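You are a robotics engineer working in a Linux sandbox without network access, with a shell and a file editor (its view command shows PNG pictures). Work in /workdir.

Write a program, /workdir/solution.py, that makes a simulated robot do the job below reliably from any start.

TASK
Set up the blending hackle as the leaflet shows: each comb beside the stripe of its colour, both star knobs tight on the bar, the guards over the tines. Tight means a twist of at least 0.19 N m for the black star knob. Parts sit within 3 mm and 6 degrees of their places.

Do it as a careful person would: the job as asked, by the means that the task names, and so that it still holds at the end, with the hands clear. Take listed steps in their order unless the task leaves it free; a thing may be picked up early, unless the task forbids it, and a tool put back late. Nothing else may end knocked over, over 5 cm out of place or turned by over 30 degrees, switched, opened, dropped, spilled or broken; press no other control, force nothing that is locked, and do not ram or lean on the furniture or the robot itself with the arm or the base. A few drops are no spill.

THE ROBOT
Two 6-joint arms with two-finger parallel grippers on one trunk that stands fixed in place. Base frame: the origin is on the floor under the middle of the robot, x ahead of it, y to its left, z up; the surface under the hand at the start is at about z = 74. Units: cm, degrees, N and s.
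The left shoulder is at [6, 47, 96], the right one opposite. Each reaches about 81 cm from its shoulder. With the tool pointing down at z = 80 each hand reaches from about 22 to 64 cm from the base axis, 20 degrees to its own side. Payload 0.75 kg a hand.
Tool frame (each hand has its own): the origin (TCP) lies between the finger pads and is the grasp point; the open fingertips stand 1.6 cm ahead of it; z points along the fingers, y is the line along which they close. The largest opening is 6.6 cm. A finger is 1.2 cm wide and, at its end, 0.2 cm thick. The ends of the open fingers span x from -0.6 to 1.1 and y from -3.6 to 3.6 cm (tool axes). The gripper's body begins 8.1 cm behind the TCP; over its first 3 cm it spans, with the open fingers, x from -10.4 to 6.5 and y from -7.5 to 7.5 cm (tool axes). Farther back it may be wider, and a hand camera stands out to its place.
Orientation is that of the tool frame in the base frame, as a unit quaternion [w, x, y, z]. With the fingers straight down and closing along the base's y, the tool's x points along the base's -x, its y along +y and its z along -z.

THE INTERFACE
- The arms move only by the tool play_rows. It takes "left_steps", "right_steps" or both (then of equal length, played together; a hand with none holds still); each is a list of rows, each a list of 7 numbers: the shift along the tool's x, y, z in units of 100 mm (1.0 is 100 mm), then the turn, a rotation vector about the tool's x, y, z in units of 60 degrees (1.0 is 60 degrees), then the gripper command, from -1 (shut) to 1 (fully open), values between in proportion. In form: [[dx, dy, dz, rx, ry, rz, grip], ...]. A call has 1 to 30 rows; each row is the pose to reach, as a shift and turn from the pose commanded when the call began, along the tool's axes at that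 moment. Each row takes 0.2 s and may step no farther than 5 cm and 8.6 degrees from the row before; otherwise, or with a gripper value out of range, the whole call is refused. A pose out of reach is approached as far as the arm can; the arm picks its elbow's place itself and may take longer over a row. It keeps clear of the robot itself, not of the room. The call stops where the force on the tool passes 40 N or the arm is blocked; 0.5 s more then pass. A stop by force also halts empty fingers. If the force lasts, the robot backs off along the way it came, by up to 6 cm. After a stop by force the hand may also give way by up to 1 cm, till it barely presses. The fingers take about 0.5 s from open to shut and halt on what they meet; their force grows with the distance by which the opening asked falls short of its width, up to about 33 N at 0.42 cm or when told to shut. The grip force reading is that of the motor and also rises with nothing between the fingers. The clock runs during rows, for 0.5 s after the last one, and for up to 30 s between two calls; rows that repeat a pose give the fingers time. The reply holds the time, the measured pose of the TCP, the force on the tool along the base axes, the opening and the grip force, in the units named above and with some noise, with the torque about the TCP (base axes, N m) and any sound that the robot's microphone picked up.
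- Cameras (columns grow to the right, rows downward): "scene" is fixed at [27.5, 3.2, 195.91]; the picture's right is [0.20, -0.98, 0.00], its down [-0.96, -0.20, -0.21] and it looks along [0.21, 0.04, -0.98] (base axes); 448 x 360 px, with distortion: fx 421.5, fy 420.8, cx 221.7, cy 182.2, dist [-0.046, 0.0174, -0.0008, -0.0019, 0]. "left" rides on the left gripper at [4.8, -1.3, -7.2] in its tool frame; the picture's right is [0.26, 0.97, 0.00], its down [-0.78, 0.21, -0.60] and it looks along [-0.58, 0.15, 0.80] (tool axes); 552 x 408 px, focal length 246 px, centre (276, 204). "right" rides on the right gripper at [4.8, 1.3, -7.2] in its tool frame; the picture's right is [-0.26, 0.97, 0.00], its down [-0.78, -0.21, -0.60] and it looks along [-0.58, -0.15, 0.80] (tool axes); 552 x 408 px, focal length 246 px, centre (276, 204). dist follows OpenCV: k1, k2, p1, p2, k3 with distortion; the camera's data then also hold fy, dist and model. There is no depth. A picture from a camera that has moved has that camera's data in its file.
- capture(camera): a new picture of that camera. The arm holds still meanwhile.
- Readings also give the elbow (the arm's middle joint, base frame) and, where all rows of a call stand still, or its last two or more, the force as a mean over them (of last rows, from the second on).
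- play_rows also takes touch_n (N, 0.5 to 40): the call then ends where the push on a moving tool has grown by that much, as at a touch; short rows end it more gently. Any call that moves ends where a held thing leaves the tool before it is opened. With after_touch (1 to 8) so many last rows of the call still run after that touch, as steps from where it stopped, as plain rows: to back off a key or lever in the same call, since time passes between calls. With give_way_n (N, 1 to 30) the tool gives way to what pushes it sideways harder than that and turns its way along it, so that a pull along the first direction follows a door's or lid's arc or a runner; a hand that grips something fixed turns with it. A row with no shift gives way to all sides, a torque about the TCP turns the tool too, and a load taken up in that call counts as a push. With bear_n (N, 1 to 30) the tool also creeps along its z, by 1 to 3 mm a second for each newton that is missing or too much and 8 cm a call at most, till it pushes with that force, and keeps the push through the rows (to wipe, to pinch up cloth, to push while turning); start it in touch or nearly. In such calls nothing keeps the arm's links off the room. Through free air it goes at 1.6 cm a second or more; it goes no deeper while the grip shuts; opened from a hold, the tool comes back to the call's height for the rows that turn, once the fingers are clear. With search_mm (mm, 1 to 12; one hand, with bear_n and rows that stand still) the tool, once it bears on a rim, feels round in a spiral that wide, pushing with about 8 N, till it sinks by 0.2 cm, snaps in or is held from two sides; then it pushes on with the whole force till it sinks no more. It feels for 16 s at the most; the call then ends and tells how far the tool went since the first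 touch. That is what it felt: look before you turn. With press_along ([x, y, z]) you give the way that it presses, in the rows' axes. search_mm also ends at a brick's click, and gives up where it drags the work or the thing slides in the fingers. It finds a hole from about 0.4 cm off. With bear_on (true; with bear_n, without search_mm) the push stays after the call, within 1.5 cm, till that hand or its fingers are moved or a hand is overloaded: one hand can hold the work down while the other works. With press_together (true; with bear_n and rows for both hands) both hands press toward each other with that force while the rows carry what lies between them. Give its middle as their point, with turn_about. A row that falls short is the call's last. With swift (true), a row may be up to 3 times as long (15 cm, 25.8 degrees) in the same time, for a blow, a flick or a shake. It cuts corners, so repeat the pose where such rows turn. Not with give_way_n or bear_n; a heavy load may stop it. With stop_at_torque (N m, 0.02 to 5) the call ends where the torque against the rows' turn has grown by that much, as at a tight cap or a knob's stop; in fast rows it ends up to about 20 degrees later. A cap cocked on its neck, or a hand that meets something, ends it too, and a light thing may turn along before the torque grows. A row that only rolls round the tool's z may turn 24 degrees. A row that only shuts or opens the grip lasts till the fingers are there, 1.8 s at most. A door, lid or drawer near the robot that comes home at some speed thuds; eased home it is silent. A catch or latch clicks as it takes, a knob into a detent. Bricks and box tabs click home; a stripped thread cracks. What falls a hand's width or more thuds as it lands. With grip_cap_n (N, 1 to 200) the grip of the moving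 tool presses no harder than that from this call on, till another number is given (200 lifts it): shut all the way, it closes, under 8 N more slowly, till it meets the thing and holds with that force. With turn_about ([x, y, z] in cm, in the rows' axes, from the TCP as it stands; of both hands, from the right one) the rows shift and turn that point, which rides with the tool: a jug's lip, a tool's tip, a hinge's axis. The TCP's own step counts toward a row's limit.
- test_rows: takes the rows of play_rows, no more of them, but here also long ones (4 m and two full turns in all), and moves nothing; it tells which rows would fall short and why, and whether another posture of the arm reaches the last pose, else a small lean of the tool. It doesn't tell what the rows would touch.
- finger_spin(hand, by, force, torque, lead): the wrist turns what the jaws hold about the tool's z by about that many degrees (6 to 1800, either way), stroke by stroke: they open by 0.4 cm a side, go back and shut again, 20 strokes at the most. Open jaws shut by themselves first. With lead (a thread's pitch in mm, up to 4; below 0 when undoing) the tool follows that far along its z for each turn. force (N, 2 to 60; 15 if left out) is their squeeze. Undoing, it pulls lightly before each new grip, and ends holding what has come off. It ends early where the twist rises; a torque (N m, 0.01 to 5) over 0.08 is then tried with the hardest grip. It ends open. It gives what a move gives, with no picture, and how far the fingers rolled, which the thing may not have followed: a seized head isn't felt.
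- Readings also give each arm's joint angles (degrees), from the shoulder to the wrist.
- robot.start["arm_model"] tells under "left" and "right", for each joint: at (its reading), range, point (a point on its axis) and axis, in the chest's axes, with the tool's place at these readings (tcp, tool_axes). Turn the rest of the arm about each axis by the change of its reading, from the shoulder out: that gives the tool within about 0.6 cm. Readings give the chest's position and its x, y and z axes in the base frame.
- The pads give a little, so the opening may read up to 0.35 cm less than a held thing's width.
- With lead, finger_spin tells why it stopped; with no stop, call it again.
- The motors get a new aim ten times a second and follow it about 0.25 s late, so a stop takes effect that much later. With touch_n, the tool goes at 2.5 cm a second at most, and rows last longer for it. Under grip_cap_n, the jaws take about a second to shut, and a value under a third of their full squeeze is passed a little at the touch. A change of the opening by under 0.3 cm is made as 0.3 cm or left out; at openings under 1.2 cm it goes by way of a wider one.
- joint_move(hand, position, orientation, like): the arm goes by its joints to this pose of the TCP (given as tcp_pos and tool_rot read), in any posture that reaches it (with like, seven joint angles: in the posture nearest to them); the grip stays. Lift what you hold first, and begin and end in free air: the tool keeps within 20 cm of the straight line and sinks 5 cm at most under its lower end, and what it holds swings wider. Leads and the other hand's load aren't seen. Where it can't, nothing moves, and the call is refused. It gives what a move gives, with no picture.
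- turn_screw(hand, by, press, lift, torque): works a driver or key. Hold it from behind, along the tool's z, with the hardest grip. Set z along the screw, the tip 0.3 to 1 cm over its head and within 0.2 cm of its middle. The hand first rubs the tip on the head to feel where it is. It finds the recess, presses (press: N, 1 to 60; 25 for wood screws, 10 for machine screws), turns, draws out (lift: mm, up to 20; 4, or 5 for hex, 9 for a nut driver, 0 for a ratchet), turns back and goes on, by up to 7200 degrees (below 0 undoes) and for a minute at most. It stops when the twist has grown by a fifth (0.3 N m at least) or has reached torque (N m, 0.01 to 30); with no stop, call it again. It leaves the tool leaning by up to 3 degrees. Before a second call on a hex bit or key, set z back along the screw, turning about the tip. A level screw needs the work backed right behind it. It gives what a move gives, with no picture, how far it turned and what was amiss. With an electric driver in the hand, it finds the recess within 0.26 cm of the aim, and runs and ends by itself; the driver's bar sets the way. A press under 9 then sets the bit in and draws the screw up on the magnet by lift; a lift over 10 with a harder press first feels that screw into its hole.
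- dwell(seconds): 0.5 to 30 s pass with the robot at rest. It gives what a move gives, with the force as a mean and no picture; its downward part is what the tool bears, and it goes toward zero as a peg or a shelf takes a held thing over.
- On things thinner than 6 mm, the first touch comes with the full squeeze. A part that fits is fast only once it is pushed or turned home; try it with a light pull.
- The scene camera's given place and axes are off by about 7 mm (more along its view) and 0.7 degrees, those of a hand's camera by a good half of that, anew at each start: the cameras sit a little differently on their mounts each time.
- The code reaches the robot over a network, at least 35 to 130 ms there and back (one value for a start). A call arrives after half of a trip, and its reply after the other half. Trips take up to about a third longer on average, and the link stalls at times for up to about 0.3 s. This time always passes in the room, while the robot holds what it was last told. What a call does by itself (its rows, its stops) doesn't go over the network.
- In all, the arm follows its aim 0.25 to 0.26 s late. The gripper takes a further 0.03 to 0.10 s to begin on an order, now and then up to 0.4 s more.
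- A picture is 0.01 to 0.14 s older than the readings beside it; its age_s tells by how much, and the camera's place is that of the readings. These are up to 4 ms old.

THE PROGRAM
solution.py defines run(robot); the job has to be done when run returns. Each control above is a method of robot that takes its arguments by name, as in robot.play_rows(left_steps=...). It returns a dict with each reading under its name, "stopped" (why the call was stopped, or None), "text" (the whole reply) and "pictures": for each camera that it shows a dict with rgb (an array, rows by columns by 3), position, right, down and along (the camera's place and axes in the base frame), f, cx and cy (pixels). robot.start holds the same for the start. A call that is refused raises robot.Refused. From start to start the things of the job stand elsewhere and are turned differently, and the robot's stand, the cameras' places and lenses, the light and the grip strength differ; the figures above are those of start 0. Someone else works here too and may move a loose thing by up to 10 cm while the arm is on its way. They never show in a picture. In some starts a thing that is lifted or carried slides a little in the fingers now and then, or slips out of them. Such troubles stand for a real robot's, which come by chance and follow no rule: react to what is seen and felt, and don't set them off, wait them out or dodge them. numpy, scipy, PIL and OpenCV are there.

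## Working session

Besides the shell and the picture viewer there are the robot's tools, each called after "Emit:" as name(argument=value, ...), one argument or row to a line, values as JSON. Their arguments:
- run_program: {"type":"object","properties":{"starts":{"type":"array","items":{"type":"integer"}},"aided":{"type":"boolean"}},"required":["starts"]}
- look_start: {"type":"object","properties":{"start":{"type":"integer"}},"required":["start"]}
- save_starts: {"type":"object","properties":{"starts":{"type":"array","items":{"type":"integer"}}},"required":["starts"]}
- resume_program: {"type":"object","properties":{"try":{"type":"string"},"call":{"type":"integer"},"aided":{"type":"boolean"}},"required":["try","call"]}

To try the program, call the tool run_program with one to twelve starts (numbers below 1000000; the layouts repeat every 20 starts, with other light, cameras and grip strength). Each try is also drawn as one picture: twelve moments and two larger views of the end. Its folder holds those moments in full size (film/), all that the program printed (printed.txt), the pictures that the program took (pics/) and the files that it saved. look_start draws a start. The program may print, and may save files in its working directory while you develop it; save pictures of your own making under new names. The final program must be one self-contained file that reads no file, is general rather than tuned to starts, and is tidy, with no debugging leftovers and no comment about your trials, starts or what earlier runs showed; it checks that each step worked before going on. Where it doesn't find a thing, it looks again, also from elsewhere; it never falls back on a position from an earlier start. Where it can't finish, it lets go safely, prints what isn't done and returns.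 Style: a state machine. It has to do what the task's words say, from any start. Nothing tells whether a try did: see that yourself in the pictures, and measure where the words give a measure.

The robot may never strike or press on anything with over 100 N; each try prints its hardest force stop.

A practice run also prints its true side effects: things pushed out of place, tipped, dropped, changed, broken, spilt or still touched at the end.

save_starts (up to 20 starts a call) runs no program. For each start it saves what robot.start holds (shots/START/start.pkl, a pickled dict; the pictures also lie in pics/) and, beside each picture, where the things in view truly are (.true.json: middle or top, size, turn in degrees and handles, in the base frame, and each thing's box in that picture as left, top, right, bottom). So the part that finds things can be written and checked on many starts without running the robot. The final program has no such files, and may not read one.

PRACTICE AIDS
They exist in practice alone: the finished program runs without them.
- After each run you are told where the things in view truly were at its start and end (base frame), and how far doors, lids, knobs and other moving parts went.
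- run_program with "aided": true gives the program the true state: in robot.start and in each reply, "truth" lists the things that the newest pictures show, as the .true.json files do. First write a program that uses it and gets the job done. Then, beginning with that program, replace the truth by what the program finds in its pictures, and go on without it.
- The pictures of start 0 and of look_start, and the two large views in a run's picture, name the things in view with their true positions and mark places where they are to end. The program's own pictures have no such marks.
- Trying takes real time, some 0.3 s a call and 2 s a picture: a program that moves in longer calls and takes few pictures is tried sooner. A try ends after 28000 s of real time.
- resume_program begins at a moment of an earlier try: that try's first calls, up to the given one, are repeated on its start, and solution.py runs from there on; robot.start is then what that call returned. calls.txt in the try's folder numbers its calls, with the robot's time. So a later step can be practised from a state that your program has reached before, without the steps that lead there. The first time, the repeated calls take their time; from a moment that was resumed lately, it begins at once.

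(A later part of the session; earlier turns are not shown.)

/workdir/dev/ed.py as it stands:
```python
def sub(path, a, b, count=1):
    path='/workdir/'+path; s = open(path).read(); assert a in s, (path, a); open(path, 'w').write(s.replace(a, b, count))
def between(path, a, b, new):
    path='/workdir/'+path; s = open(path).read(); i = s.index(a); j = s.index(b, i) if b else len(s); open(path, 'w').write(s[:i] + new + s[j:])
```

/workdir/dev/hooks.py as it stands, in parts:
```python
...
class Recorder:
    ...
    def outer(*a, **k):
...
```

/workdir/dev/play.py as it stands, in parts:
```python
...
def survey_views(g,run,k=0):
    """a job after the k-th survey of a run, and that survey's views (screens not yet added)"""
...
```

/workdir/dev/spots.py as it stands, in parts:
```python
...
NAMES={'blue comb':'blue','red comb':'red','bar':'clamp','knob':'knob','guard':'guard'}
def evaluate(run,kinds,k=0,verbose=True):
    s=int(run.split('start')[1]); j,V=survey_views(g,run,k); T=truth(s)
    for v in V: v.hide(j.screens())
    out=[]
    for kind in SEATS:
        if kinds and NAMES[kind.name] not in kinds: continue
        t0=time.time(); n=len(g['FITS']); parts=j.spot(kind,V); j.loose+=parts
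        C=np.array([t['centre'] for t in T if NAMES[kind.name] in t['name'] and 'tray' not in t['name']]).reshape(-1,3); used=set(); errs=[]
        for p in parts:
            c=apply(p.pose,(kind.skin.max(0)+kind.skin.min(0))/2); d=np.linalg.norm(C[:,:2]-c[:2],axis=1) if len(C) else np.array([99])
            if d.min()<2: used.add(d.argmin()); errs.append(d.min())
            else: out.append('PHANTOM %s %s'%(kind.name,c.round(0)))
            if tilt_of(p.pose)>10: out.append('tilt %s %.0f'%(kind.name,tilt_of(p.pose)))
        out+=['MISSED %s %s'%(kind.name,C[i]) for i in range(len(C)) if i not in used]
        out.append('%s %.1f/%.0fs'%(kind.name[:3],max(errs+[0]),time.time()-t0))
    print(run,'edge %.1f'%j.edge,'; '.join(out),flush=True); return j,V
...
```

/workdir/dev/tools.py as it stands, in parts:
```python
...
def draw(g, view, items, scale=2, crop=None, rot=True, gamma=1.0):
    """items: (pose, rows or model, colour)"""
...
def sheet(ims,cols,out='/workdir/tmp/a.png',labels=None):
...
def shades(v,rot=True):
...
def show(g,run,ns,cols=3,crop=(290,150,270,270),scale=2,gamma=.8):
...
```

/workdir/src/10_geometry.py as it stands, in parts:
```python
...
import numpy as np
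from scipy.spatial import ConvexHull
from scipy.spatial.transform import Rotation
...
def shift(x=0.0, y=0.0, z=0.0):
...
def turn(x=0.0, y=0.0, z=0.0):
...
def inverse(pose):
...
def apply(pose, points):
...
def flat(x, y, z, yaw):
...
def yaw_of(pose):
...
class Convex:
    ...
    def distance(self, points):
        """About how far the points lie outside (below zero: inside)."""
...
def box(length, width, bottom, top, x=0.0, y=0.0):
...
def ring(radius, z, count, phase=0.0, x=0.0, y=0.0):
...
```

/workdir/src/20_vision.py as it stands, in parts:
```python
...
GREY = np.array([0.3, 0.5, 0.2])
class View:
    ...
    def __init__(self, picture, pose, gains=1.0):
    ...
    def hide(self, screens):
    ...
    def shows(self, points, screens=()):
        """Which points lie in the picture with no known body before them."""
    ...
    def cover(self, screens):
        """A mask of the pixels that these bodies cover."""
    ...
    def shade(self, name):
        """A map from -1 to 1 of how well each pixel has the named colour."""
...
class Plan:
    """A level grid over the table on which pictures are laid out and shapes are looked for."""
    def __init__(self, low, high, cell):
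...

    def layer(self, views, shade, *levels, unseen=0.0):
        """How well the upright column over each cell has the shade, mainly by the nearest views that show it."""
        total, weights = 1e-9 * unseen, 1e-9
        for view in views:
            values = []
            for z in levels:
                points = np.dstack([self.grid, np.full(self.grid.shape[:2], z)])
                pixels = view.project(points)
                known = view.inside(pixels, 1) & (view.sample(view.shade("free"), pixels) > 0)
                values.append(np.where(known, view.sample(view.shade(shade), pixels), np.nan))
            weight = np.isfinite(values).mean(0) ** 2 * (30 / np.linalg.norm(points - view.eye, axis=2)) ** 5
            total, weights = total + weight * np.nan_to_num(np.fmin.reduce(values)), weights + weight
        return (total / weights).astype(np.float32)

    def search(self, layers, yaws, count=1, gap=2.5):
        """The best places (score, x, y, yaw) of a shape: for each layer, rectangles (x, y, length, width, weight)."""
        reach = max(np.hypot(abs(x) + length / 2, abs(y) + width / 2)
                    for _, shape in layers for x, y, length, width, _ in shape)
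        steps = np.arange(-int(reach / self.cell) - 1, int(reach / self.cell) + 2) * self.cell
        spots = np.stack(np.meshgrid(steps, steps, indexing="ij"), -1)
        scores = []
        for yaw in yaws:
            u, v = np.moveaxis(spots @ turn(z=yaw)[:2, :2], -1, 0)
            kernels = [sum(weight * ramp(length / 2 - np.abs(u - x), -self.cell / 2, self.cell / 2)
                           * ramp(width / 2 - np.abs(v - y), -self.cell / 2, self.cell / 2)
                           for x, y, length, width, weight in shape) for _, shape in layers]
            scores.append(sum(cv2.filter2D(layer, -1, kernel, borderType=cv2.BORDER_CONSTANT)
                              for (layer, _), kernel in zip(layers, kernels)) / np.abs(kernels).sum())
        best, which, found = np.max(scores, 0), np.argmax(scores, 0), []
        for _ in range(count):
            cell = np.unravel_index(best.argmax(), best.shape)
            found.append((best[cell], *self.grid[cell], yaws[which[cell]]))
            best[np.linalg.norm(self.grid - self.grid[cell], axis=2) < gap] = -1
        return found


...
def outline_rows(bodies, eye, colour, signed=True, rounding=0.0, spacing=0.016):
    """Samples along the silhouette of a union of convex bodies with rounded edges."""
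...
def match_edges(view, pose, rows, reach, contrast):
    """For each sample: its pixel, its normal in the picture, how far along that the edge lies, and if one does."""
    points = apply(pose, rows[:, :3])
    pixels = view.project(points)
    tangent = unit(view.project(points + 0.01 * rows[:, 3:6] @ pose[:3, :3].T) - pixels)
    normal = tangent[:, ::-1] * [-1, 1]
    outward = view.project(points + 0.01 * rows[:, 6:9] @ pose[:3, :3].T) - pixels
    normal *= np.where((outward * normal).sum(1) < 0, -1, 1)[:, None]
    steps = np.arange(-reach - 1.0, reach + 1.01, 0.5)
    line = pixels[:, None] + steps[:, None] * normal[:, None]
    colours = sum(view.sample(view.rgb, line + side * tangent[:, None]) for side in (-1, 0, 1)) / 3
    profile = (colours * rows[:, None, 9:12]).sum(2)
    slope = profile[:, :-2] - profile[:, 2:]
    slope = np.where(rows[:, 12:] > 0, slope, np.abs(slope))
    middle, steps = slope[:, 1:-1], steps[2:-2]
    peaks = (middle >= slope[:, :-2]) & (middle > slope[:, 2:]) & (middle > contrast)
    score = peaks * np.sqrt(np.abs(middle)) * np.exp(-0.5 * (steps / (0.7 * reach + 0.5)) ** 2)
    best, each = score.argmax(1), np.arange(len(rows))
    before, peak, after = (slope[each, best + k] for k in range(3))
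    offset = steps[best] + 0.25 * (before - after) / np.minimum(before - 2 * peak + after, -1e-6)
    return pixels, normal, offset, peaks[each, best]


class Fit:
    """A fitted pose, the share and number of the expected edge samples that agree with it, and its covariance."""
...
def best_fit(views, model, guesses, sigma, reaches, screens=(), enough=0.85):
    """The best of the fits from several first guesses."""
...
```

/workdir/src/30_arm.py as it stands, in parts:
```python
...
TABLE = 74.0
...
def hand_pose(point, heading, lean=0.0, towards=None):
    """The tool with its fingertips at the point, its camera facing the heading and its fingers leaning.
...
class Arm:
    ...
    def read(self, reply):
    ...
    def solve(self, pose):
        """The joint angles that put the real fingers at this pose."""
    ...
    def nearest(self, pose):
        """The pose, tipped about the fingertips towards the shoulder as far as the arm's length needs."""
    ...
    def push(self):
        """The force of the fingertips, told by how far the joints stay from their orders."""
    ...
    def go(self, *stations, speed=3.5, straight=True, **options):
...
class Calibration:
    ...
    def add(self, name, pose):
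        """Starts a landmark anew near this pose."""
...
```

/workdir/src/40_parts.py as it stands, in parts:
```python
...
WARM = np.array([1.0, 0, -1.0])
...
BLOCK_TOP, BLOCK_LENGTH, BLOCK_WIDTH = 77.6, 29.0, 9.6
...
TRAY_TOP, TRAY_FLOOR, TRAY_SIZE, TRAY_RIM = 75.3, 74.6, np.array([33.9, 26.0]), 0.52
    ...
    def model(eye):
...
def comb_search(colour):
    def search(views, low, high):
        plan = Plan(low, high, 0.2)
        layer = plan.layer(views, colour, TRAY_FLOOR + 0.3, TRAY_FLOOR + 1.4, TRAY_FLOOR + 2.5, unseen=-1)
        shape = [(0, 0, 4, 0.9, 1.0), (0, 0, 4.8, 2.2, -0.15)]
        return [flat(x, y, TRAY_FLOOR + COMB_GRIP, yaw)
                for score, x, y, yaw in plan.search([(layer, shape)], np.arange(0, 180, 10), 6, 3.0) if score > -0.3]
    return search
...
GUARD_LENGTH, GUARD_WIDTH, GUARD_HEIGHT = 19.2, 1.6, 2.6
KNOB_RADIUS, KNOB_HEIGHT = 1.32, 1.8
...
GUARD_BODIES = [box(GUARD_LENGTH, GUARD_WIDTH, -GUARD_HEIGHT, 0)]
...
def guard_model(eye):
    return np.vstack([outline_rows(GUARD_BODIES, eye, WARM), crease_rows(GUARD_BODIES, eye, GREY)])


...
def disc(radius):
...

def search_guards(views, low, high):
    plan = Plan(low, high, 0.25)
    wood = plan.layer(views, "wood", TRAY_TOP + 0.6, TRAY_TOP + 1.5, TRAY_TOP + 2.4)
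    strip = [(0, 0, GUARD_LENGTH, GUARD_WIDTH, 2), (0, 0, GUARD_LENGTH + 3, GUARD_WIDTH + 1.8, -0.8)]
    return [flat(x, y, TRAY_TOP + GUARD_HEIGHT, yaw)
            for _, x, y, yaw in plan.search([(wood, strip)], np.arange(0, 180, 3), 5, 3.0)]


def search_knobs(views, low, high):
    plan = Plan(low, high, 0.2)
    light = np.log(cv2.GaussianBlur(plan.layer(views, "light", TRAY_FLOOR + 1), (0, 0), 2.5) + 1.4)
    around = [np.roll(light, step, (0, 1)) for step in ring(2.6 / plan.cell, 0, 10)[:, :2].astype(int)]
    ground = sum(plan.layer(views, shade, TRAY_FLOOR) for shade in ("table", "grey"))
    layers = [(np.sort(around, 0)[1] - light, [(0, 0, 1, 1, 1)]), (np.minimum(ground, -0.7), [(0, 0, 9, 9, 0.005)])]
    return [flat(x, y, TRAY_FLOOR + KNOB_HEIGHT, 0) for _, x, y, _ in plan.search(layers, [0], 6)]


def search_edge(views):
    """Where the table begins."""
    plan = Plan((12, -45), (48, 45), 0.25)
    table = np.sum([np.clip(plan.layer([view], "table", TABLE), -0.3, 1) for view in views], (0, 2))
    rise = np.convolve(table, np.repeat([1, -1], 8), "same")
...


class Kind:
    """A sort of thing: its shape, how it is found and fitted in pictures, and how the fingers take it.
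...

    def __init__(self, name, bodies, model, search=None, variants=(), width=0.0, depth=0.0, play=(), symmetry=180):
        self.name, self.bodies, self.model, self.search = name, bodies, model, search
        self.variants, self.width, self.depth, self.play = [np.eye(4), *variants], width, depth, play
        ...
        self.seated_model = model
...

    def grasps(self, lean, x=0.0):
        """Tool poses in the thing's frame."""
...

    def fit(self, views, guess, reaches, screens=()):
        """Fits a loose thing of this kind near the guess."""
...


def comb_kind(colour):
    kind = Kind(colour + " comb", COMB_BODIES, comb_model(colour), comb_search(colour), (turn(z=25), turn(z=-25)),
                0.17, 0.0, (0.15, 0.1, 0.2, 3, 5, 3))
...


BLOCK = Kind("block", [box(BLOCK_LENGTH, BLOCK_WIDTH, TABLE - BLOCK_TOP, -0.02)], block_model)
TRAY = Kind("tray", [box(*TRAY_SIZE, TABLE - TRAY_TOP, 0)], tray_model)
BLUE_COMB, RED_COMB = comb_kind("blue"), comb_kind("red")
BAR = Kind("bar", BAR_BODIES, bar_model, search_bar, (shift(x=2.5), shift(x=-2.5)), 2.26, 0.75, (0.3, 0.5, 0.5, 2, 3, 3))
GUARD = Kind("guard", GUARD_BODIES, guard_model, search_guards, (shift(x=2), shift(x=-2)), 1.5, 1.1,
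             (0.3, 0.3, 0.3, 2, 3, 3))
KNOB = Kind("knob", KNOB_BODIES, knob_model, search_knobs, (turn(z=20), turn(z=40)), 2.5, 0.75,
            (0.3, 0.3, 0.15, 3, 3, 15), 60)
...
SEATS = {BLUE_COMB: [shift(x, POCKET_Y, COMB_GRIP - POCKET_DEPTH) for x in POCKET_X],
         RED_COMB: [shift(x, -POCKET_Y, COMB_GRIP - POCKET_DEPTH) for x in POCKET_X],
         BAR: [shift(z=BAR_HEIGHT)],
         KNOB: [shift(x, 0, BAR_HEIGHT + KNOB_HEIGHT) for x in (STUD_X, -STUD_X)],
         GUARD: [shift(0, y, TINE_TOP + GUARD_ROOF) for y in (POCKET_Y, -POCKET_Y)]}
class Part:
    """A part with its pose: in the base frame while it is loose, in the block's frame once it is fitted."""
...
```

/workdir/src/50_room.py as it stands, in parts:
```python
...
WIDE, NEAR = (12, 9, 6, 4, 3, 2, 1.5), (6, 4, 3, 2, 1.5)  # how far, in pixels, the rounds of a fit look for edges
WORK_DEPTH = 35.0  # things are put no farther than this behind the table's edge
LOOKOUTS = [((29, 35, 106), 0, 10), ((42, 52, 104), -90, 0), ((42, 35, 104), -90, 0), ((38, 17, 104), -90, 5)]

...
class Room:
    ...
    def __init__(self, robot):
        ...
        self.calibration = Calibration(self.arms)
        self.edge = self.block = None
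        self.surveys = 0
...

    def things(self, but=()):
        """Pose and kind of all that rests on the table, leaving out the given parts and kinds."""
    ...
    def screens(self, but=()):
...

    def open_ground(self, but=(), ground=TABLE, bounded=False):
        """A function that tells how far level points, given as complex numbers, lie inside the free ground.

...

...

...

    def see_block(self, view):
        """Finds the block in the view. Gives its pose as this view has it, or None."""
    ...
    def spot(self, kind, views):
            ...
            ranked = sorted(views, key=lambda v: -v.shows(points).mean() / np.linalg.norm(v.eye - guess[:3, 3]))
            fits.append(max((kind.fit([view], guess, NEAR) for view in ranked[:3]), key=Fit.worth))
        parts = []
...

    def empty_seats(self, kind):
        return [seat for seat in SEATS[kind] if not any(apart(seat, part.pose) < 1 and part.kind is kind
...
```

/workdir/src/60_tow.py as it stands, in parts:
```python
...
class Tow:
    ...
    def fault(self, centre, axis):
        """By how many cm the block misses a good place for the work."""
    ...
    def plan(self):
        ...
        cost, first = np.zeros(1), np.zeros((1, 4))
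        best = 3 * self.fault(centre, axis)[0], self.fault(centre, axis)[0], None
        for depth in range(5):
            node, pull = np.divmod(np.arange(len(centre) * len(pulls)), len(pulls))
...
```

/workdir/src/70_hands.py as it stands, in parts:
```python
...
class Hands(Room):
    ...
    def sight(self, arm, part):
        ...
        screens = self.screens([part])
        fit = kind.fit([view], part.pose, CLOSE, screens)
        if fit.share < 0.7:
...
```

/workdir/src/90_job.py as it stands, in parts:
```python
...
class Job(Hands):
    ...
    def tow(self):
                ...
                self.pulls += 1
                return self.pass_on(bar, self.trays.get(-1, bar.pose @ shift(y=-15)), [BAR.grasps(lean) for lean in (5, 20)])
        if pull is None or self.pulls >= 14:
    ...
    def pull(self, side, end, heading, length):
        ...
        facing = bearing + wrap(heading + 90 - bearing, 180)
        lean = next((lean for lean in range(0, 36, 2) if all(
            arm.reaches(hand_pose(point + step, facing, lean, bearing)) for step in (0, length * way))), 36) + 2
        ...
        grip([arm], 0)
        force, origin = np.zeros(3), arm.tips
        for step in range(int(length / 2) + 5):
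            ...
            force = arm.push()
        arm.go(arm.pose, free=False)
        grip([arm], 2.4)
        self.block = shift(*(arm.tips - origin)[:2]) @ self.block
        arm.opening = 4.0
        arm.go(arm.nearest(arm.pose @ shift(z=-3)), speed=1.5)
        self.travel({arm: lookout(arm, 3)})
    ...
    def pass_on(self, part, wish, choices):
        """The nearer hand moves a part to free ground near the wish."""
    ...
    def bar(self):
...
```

View /workdir/tmp/a.png

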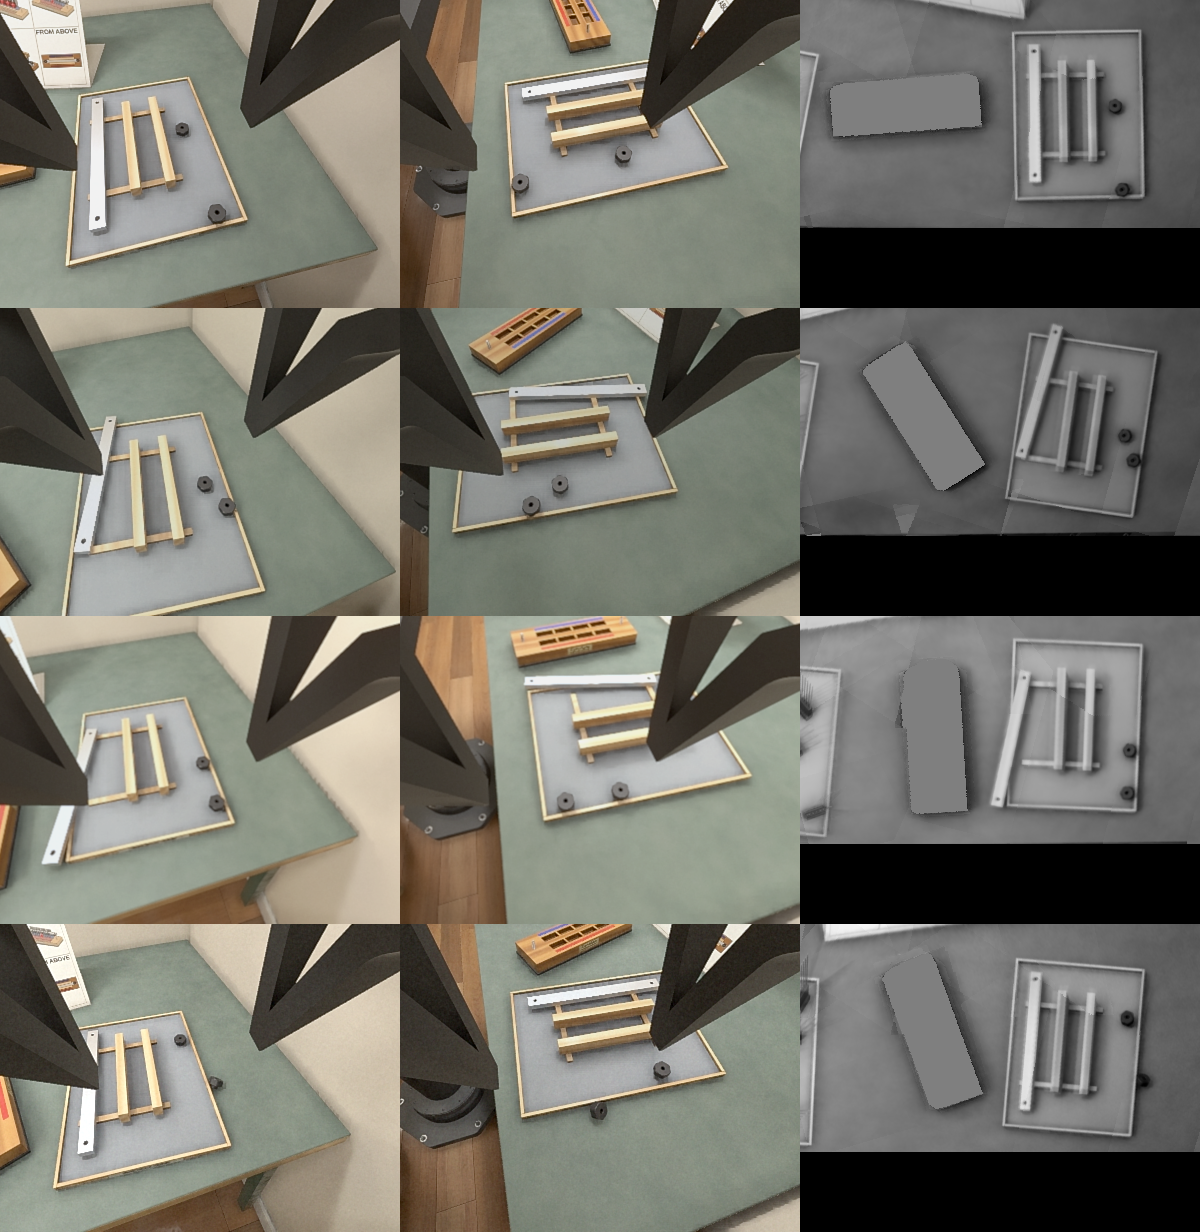

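```bash
cd /workdir && python - <<'EOF'
import sys; sys.path.insert(0,'dev')
from ed import *
between('src/50_room.py','    def open_ground','    def see_block','''    def open_ground(self, but=(), bare=False):
        """A function that tells how far level points, given as complex numbers, lie from the things.

        With bare, all that was not seen to be the table's bare top counts as a thing too."""
        free = self.bare.copy() if bare else np.ones_like(self.bare)
        for pose, kind in self.things(but):
            GROUND.paint(free, apply(pose, kind.skin), 0)
        gaps = GROUND.cell * np.subtract(*(cv2.distanceTransform(mask, cv2.DIST_L2, 5) for mask in (free, 1 - free)))
        return lambda points: gaps[GROUND.cells(points.real, points.imag)]

    def free_spots(self, kind, wish):
        """Poses in which a part can stand free on the table; the roomiest and nearest to the wish first."""
        steps, half = np.arange(-25.0, 26.0), (kind.size[0] - kind.size[1]) / 2
        offsets, gap, spots = np.add.outer(steps, 1j * steps).ravel(), self.open_ground(bare=True), []
        centres = complex(*wish[:2, 3]) + offsets
        for yaw in (0, 8, -8, 16, -16):
            spine = np.linspace(-half, half, 2 + int(2 * half)) * np.exp(1j * np.radians(yaw_of(wish) + yaw))
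            room = gap(centres[:, None] + spine).min(1) - kind.size[1] / 2
            cost = np.abs(offsets) + 0.15 * abs(yaw) + 6 * np.maximum(2.0 - room, 0)
            spots += [(cost[k], flat(centres[k].real, centres[k].imag, TABLE + kind.height, yaw_of(wish) + yaw))
                      for k in np.argsort(cost + 1e3 * (room < 0.4))[:80] if room[k] >= 0.4]
        return [pose for _, pose in sorted(spots, key=lambda spot: spot[0])]

''')
between('src/50_room.py','        for view in views:\n            view.hide(self.screens())','    def empty_seats','''        for view in views:
            view.hide(self.screens())
        self.bare = (GROUND.layer(views, "table", TABLE, unseen=-1) > -0.3).astype(np.uint8)
        GROUND.paint(self.bare, apply(self.block, box(BLOCK_LENGTH + 4, BLOCK_WIDTH + 4, 0, 1).corners), 1)
        self.bare = cv2.morphologyEx(self.bare, cv2.MORPH_CLOSE, disc(1 / GROUND.cell))
        self.bare[GROUND.grid[..., 0] < self.edge + 0.5] = 0
        for kind in SEATS:
            parts = self.spot(kind, views)
            self.loose += parts
            for view in views:
                view.hide([(part.pose, kind.bodies) for part in parts])

    def spot(self, kind, views):
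        """The loose parts of a kind that these views show."""
        fits = []
        for guess in kind.search(views, (self.edge + 0.5, -66), (self.edge + 46, 58)):
            points = apply(guess, kind.model(np.array([0.0, 10.0, 30.0]))[:, :3])
            ranked = sorted(views, key=lambda v: -v.shows(points).mean() / np.linalg.norm(v.eye - guess[:3, 3]))
            fits.append(max((kind.fit(view, guess, NEAR) for view in ranked[:3]), key=Fit.worth))
        parts = []
        for fit in sorted(fits, key=Fit.worth, reverse=True):
            middle = apply(fit.pose, [kind.skin.mean(0)])
            if fit.share > 0.55 and fit.count > 12 and not any(
                    body.distance(apply(inverse(part.pose), middle))[0] < 0.8 for part in parts for body in kind.bodies):
                parts.append(Part(kind, fit.pose))
        return parts[:len(self.empty_seats(kind))]

''')
sub('src/50_room.py',"self.edge = self.block = None","self.edge = self.block = self.bare = None")
sub('src/50_room.py',"LOOKOUTS = [","GROUND = Plan((10, -80), (90, 70), 0.25)\nLOOKOUTS = [")
sub('src/20_vision.py',"    def layer(",'''    def cells(self, x, y):
        return tuple(np.clip((values - low) / self.cell + 0.5, 0, count - 1).astype(int)
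                     for values, low, count in zip((x, y), self.grid[0, 0], self.grid.shape))

    def paint(self, layer, points, value):
        """Fills the points' hull, as seen from above."""
        rows, columns = self.cells(points[:, 0], points[:, 1])
        cv2.fillConvexPoly(layer, cv2.convexHull(np.c_[columns, rows].astype(np.int32)), value)

    def layer(''')
between('src/40_parts.py','    def fit(self','def comb_kind','''    def fit(self, view, guess, reaches, screens=()):
        """Fits a loose thing of this kind near the guess. Edges round another colour don't count."""
        sigma = [1.5, 1.5, 0.7, 3, 3, min(20, 120 / self.size[0])]
        fit = best_fit([view], self.model, [guess @ variant for variant in self.variants], sigma, reaches, screens, 0.9)
        inside = view.cover([(fit.pose, self.bodies[:1])]) & (view.shade("free") > 0) & ~view.cover(screens)
        if inside.any() and view.shade(self.colour)[inside].mean() < -0.5:
            fit.share = 0.0
        return fit


''')
s=open('src/40_parts.py').read()
s=s.replace("def __init__(self, name, bodies, model, search=None,","def __init__(self, name, colour, bodies, model, search=None,")
s=s.replace("self.name, self.bodies, self.model, self.search = name, bodies, model, search","self.name, self.colour, self.bodies, self.model, self.search = name, colour, bodies, model, search")
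s=s.replace('Kind(colour + " comb", ','Kind(colour + " comb", colour, ').replace('Kind("block", ','Kind("block", "wood", ').replace('Kind("tray", ','Kind("tray", "grey", ')
s=s.replace('Kind("bar", ','Kind("bar", "grey", ').replace('Kind("guard", ','Kind("guard", "wood", ').replace('Kind("knob", ','Kind("knob", "black", ')
s=s.replace("TRAY_TOP + 1.5, TRAY_TOP + 2.4)","TRAY_TOP + 1.5, TRAY_TOP + 2.4, unseen=-1)")
open('src/40_parts.py','w').write(s)
sub('src/70_hands.py',"kind.fit([view], part.pose","kind.fit(view, part.pose"); sub('src/70_hands.py',"kind.fit([view], guess","kind.fit(view, guess")
sub('dev/spots.py',"j.loose+=parts\n","j.loose+=parts\n        for v in V: v.hide([(p.pose,kind.bodies) for p in parts])\n")
sub('dev/spots.py',"        if kinds and NAMES[kind.name] not in kinds: continue\n","")
sub('src/60_tow.py',"        best = 3 * self.fault(centre, axis)[0], self.fault(centre, axis)[0], None\n        for depth in range(5):","        fault = self.fault(centre, axis)[0]\n        best = 3 * fault, fault, None\n        for depth in range(5 if fault > 0.9 else 0):")
between('src/90_job.py',"        lean = next((lean for lean in range(0, 36, 2)","        lift =",'''        # A nearly straight arm feels its own friction as a large force, so the hand leans till the elbow is bent.
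        most = 42 - 16 * abs(np.cos(np.radians(heading - bearing)))
        lean = next((lean for lean in range(0, 44, 2) if min(
            arm.solve(hand_pose(point + step, facing, lean, bearing))[2] for step in (0, length * way))
            > (55 if lean < most else 32)), 44)
''')
between('src/90_job.py',"        force, origin = np.zeros(3), arm.tips","        arm.go(arm.pose, free=False)",'''        force, origin, stops = np.zeros(3), arm.tips, 0
        for step in range(int(length / 2) + 6):
            gone = (arm.tips - origin) @ way
            if gone > length - 0.6 or arm.width < 0.3 or stops > 2:
                break
            goal = arm.nearest(shift(*way * min(gone + min(0.7 + 0.5 * step, 2), length)) @ start)
            stops += not arm.go(goal, speed=0.8, free=False, push=np.r_[force[:2], 7], may_stop=True)
            force = arm.push()
''')
sub('src/90_job.py',"        self.block = shift(*(arm.tips - origin)[:2]) @ self.block\n","        self.block = shift(*(arm.tips - origin)[:2]) @ self.block\n        self.calibration.add(\"block\", self.block)\n")
sub('src/90_job.py',"return self.pass_on(bar, self.trays.get(-1, bar.pose @ shift(y=-15)), [BAR.grasps(lean) for lean in (5, 20)])","return self.pass_on(bar, flat(self.edge + 20, -55, TABLE, 0), [BAR.grasps(10)])")
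EOF
python dev/spots.py '019_*,020_*'
```

```text
019_start1 edge 22.4 blu 0.7/1s; red 0.5/1s; bar 0.2/1s; MISSED knob [ 33.6 -38.9  75.5]; kno 0.2/2s; gua 0.5/1s
020_start0 edge 32.1 blu 1.2/1s; red 1.3/1s; bar 0.9/1s; MISSED knob [ 37.7 -40.5  75.5]; kno 1.0/2s; gua 1.3/1s
020_start2 edge 31.6 blu 0.8/1s; red 0.8/1s; bar 0.6/1s; kno 0.7/2s; gua 1.0/1s
020_start3 edge 27.1 blu 1.1/1s; red 0.8/1s; bar 0.5/1s; MISSED knob [ 35.8 -42.4  75.5]; MISSED knob [ 52.4 -40.8  75.5]; kno 0.0/2s; gua 0.8/1s
020_start4 edge 26.9 blu 0.6/1s; red 0.6/1s; bar 0.4/1s; kno 0.5/2s; MISSED guard [ 43.5 -35.9  76.5]; gua 1.5/1s
020_start5 edge 27.6 blu 0.4/1s; red 0.4/1s; bar 0.3/1s; MISSED knob [ 43.9 -43.1  75.5]; kno 0.3/2s; gua 0.2/1s
020_start6 edge 21.6 blu 1.0/1s; red 1.1/1s; bar 0.6/1s; MISSED knob [ 37.5 -45.   75.5]; MISSED knob [ 42.4 -43.3  75.5]; kno 0.0/2s; MISSED guard [ 45.1 -32.   76.6]; gua 0.7/1s
020_start7 edge 27.1 blu 0.6/1s; red 0.6/1s; bar 0.7/1s; MISSED knob [ 41.7 -41.4  75.5]; kno 0.4/2s; gua 0.7/1s
020_start8 edge 32.1 blu 0.7/1s; red 0.8/1s; bar 0.3/1s; MISSED knob [ 42.5 -44.   75.5]; MISSED knob [ 50.9 -44.5  75.5]; kno 0.0/2s; gua 0.7/1s
020_start9 edge 22.4 blu 0.3/1s; red 0.3/1s; bar 0.2/1s; MISSED knob [ 41.6 -42.9  75.5]; kno 0.2/2s; gua 0.1/1s
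020_start10 edge 32.6 blu 0.5/1s; red 0.5/1s; bar 0.3/1s; PHANTOM knob [ 47. -47.  75.]; kno 0.1/2s; gua 0.4/1s
```

```bash
cd /workdir && cat > tmp/s3.py <<'EOF'
import sys; sys.path.insert(0,'dev')
from spots import *
for run in ('020_start3','020_start6','020_start4'):
    evaluate(run,[])
EOF
python tmp/s3.py >/dev/null; grep -E -A6 "knob edge|guard edge" tmp/log.txt | cut -c1-80 | grep -v "^--" | head -48
```

```text
  spot  share 0.00 n 8 knob edge 27.1 
      [28.28 25.54 76.44] yaw 10 tilt 0 0.23 10
      [ 71.77 -24.35  76.49] yaw 47 tilt 0 0.00 13
      [72.62 57.   76.4 ] yaw 0 tilt 0 0.00 0
      [27.87 23.71 76.37] yaw 20 tilt 0 0.17 6
      [28.21 45.66 76.42] yaw 36 tilt 0 0.00 8
      [28.13 42.01 76.33] yaw 40 tilt 0 0.30 13
  spot  share 0.79 n 87 guard edge 27.1 
      [ 50.45 -36.62  78.05] yaw 1 tilt 2 0.97 78
      [ 50.36 -31.29  78.21] yaw 2 tilt 3 0.97 107
      [ 50.41 -36.6   77.83] yaw 1 tilt 1 0.97 77
      [ 50.4  -37.06  78.52] yaw 1 tilt 1 0.91 75
      [ 51.21 -31.35  78.53] yaw 1 tilt 1 0.79 87
      -> 2
  spot  share 0.14 n 5 knob edge 21.6 
      [ 22.64 -30.24  76.37] yaw -1 tilt 0 0.17 6
      [ 22.76 -40.56  76.39] yaw 20 tilt 0 0.22 8
      [ 22.76 -37.56  76.4 ] yaw 2 tilt 0 0.19 7
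      [ 22.63 -27.02  76.33] yaw 2 tilt 0 0.22 8
      [ 22.58 -24.1   76.35] yaw -1 tilt 0 0.14 5
      [ 22.3  -32.67  76.36] yaw 18 tilt 0 0.20 8
  spot  share 0.42 n 43 guard edge 21.6 
      [ 43.61 -37.52  78.36] yaw 172 tilt 1 0.89 84
      [ 43.57 -37.52  78.36] yaw 172 tilt 1 0.89 84
      [ 43.62 -37.5   78.31] yaw 172 tilt 1 0.89 84
      [ 39.62 -36.91  78.3 ] yaw 172 tilt 1 0.85 64
      [ 37.23 -28.82  77.98] yaw 82 tilt 2 0.42 43
      -> 1
  spot  share 0.00 n 5 knob edge 26.9 
      [ 45.07 -42.62  76.47] yaw 10 tilt 1 0.93 41
      [72.37 57.   76.4 ] yaw 0 tilt 0 0.00 0
      [ 33.91 -47.39  76.35] yaw -1 tilt 0 0.69 25
      [ 27.45 -26.2   76.36] yaw 23 tilt 0 0.11 5
      [ 27.65 -53.99  76.42] yaw 29 tilt 0 0.00 5
      [ 27.48 -29.86  76.4 ] yaw 44 tilt 0 0.21 9
  spot  share 0.23 n 17 guard edge 26.9 
      [ 40.23 -33.06  77.92] yaw 84 tilt 1 0.27 17
      [ 39.88 -36.54  77.9 ] yaw 84 tilt 0 0.31 17
      [ 40.82 -28.31  77.9 ] yaw 83 tilt 1 0.25 20
      [ 50.66 -31.53  78.17] yaw 174 tilt 2 0.63 54
      [ 41.12 -25.45  77.92] yaw 84 tilt 2 0.23 17
      -> 1
```

```bash
cd /workdir && cat > tmp/s2.py <<'EOF'
import sys; sys.path.insert(0,'dev')
from spots import *
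ims=[]
for run in ('020_start4','020_start6','020_start2'):
    j,V=survey_views(g,run)
    for v in V: v.hide(j.screens())
    R=[v for v in V if v.arm.name=='right']
    plan=Plan((j.edge+.5,-58),(j.edge+46,0),.2)
    light=plan.layer(V,'wood',TRAY_TOP + 0.6, TRAY_TOP + 1.5, TRAY_TOP + 2.4, unseen=-1)
    ims+=[draw(g,R[2],[],scale=1,gamma=.8)[100:,50:500],shades(R[2])[100:,50:500],np.dstack([(light[::-1,::-1]+1)*127]*3).astype('u1')]
sheet(ims,3)
EOF
python tmp/s2.py
```

```text
(no output)
```

View /workdir/tmp/a.png

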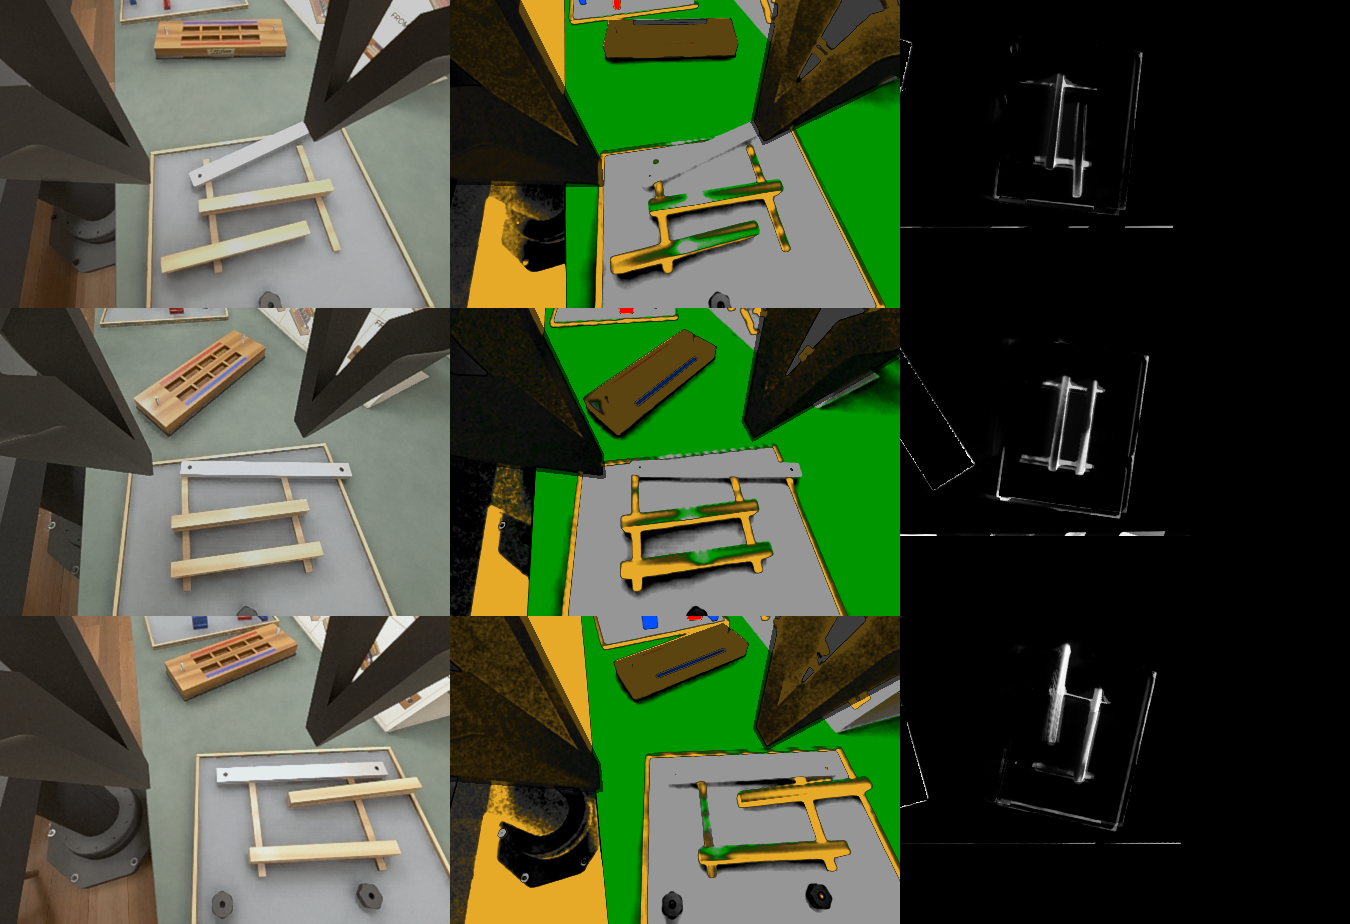

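```bash
cd /workdir && python - <<'EOF'
import sys; sys.path.insert(0,'dev')
from ed import *
between('src/20_vision.py','    profile = (colours * rows','    middle, steps = slope','''    fall = colours[:, :-2] - colours[:, 2:]
    slope = np.where(rows[:, 12:] > 0, (fall * rows[:, None, 9:12]).sum(2), 0.6 * np.linalg.norm(fall, axis=2))
''')
between('src/20_vision.py','    def search(self','        reach = max','''    def search(self, layers, yaws, count=1, gaps=(2.5, 2.5)):
        """The best places (score, x, y, yaw) of a shape: for each layer, rectangles (x, y, length, width, weight).

        They lie at least the gaps apart, along the shape or across it."""
''')
sub('src/20_vision.py',"            best[np.linalg.norm(self.grid - self.grid[cell], axis=2) < gap] = -1\n","            best[(np.abs((self.grid - self.grid[cell]) @ turn(z=found[-1][3])[:2, :2]) < gaps).all(2)] = -9\n")
sub('src/40_parts.py',"np.arange(0, 180, 10), 6, 3.0)","np.arange(0, 180, 10), 6, (3, 2))")
between('src/40_parts.py','def search_guards','def search_edge','''def search_guards(views, low, high):
    plan = Plan(low, high, 0.25)
    wood = plan.layer(views, "wood", TRAY_TOP + 0.6, TRAY_TOP + 1.5, unseen=-1)
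    light = plan.layer(views, "light", TRAY_TOP + 2, unseen=-1)
    ridge = np.sqrt(cv2.morphologyEx(light, cv2.MORPH_TOPHAT, disc(2 / plan.cell))) + 0.3 * wood
    strip = [(0, 0, GUARD_LENGTH, GUARD_WIDTH, 2), (0, 0, GUARD_LENGTH + 3, GUARD_WIDTH + 1.8, -0.8)]
    return [flat(x, y, TRAY_TOP + GUARD_HEIGHT, yaw)
            for _, x, y, yaw in plan.search([(ridge, strip)], np.arange(0, 180, 3), 6, (9, 2))]


def search_knobs(views, low, high):
    plan = Plan(low, high, 0.2)
    light = np.log(cv2.GaussianBlur(plan.layer(views, "light", TRAY_FLOOR + 1), (0, 0), 2.5) + 1.4)
    around = [ndimage.shift(light, step, order=0, cval=-1) for step in ring(2.6 / plan.cell, 0, 10)[:, :2]]
    return [flat(x, y, TRAY_FLOOR + KNOB_HEIGHT, 0)
            for _, x, y, _ in plan.search([(np.sort(around, 0)[1] - light, [(0, 0, 1, 1, 1)])], [0], 6)]


''')
sub('src/10_geometry.py',"from scipy.spatial import ConvexHull","from scipy import ndimage\nfrom scipy.spatial import ConvexHull")
sub('src/40_parts.py',"outline_rows(GUARD_BODIES, eye, WARM)","outline_rows(GUARD_BODIES, eye, GREY, False)")
sub('src/40_parts.py',"[inside].mean() < -0.5","[inside].mean() < -0.7")
EOF
python dev/spots.py '019_*,020_*'
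```

```text
019_start1 edge 22.4 blu 0.7/1s; red 0.5/1s; bar 0.2/1s; kno 0.3/1s; gua 0.2/1s
020_start0 edge 32.1 blu 1.2/1s; red 1.3/1s; bar 0.9/1s; kno 1.3/1s; gua 1.0/1s
020_start2 edge 31.6 blu 0.8/1s; red 0.8/1s; bar 0.6/1s; kno 0.7/1s; gua 0.7/1s
020_start3 edge 27.1 blu 1.1/1s; red 0.8/1s; bar 0.5/1s; kno 0.8/1s; gua 0.6/1s
020_start4 edge 26.9 blu 0.6/1s; red 0.6/1s; bar 0.4/1s; kno 0.5/1s; gua 0.5/1s
020_start5 edge 27.6 blu 0.4/1s; red 0.4/1s; bar 0.3/1s; PHANTOM knob [ 42. -30.  76.]; MISSED knob [ 43.9 -43.1  75.5]; kno 0.3/1s; gua 0.3/1s
020_start6 edge 21.6 blu 1.0/1s; red 1.1/1s; bar 0.6/1s; kno 0.6/1s; gua 0.5/1s
020_start7 edge 27.1 blu 0.6/1s; red 0.6/1s; bar 0.7/1s; MISSED knob [ 41.7 -41.4  75.5]; kno 0.4/1s; gua 0.7/1s
020_start8 edge 32.1 blu 0.7/1s; red 0.8/1s; bar 0.3/1s; MISSED knob [ 42.5 -44.   75.5]; MISSED knob [ 50.9 -44.5  75.5]; kno 0.0/2s; gua 0.6/1s
020_start9 edge 22.4 blu 0.3/1s; red 0.3/1s; bar 0.2/1s; PHANTOM knob [ 54. -40.  76.]; MISSED knob [ 41.6 -42.9  75.5]; kno 0.2/1s; gua 0.3/1s
020_start10 edge 32.6 blu 0.5/1s; red 0.5/1s; bar 0.3/1s; PHANTOM knob [ 47. -47.  75.]; kno 0.1/2s; gua 0.5/1s
```

```bash
cd /workdir && ls && wc -l src/*.py && cat build.sh
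```

```text
__pycache__
build.sh
dev
pics
runs
shots
solution.py
src
src_v1
start0
tmp
  124 src/10_geometry.py
  280 src/20_vision.py
  360 src/30_arm.py
  218 src/40_parts.py
  155 src/50_room.py
   89 src/60_tow.py
  208 src/70_hands.py
  312 src/90_job.py
 1746 total
#!/bin/bash
# build.sh final | dev [python lines put before the hooks]
cd /workdir
case "$1" in
 final) cat src/[0-9]*.py > solution.py;;
 dev) { cat src/[0-9]*.py; echo; echo "$2"; cat dev/hooks.py; } > solution.py;;
esac
python -m py_compile solution.py
```

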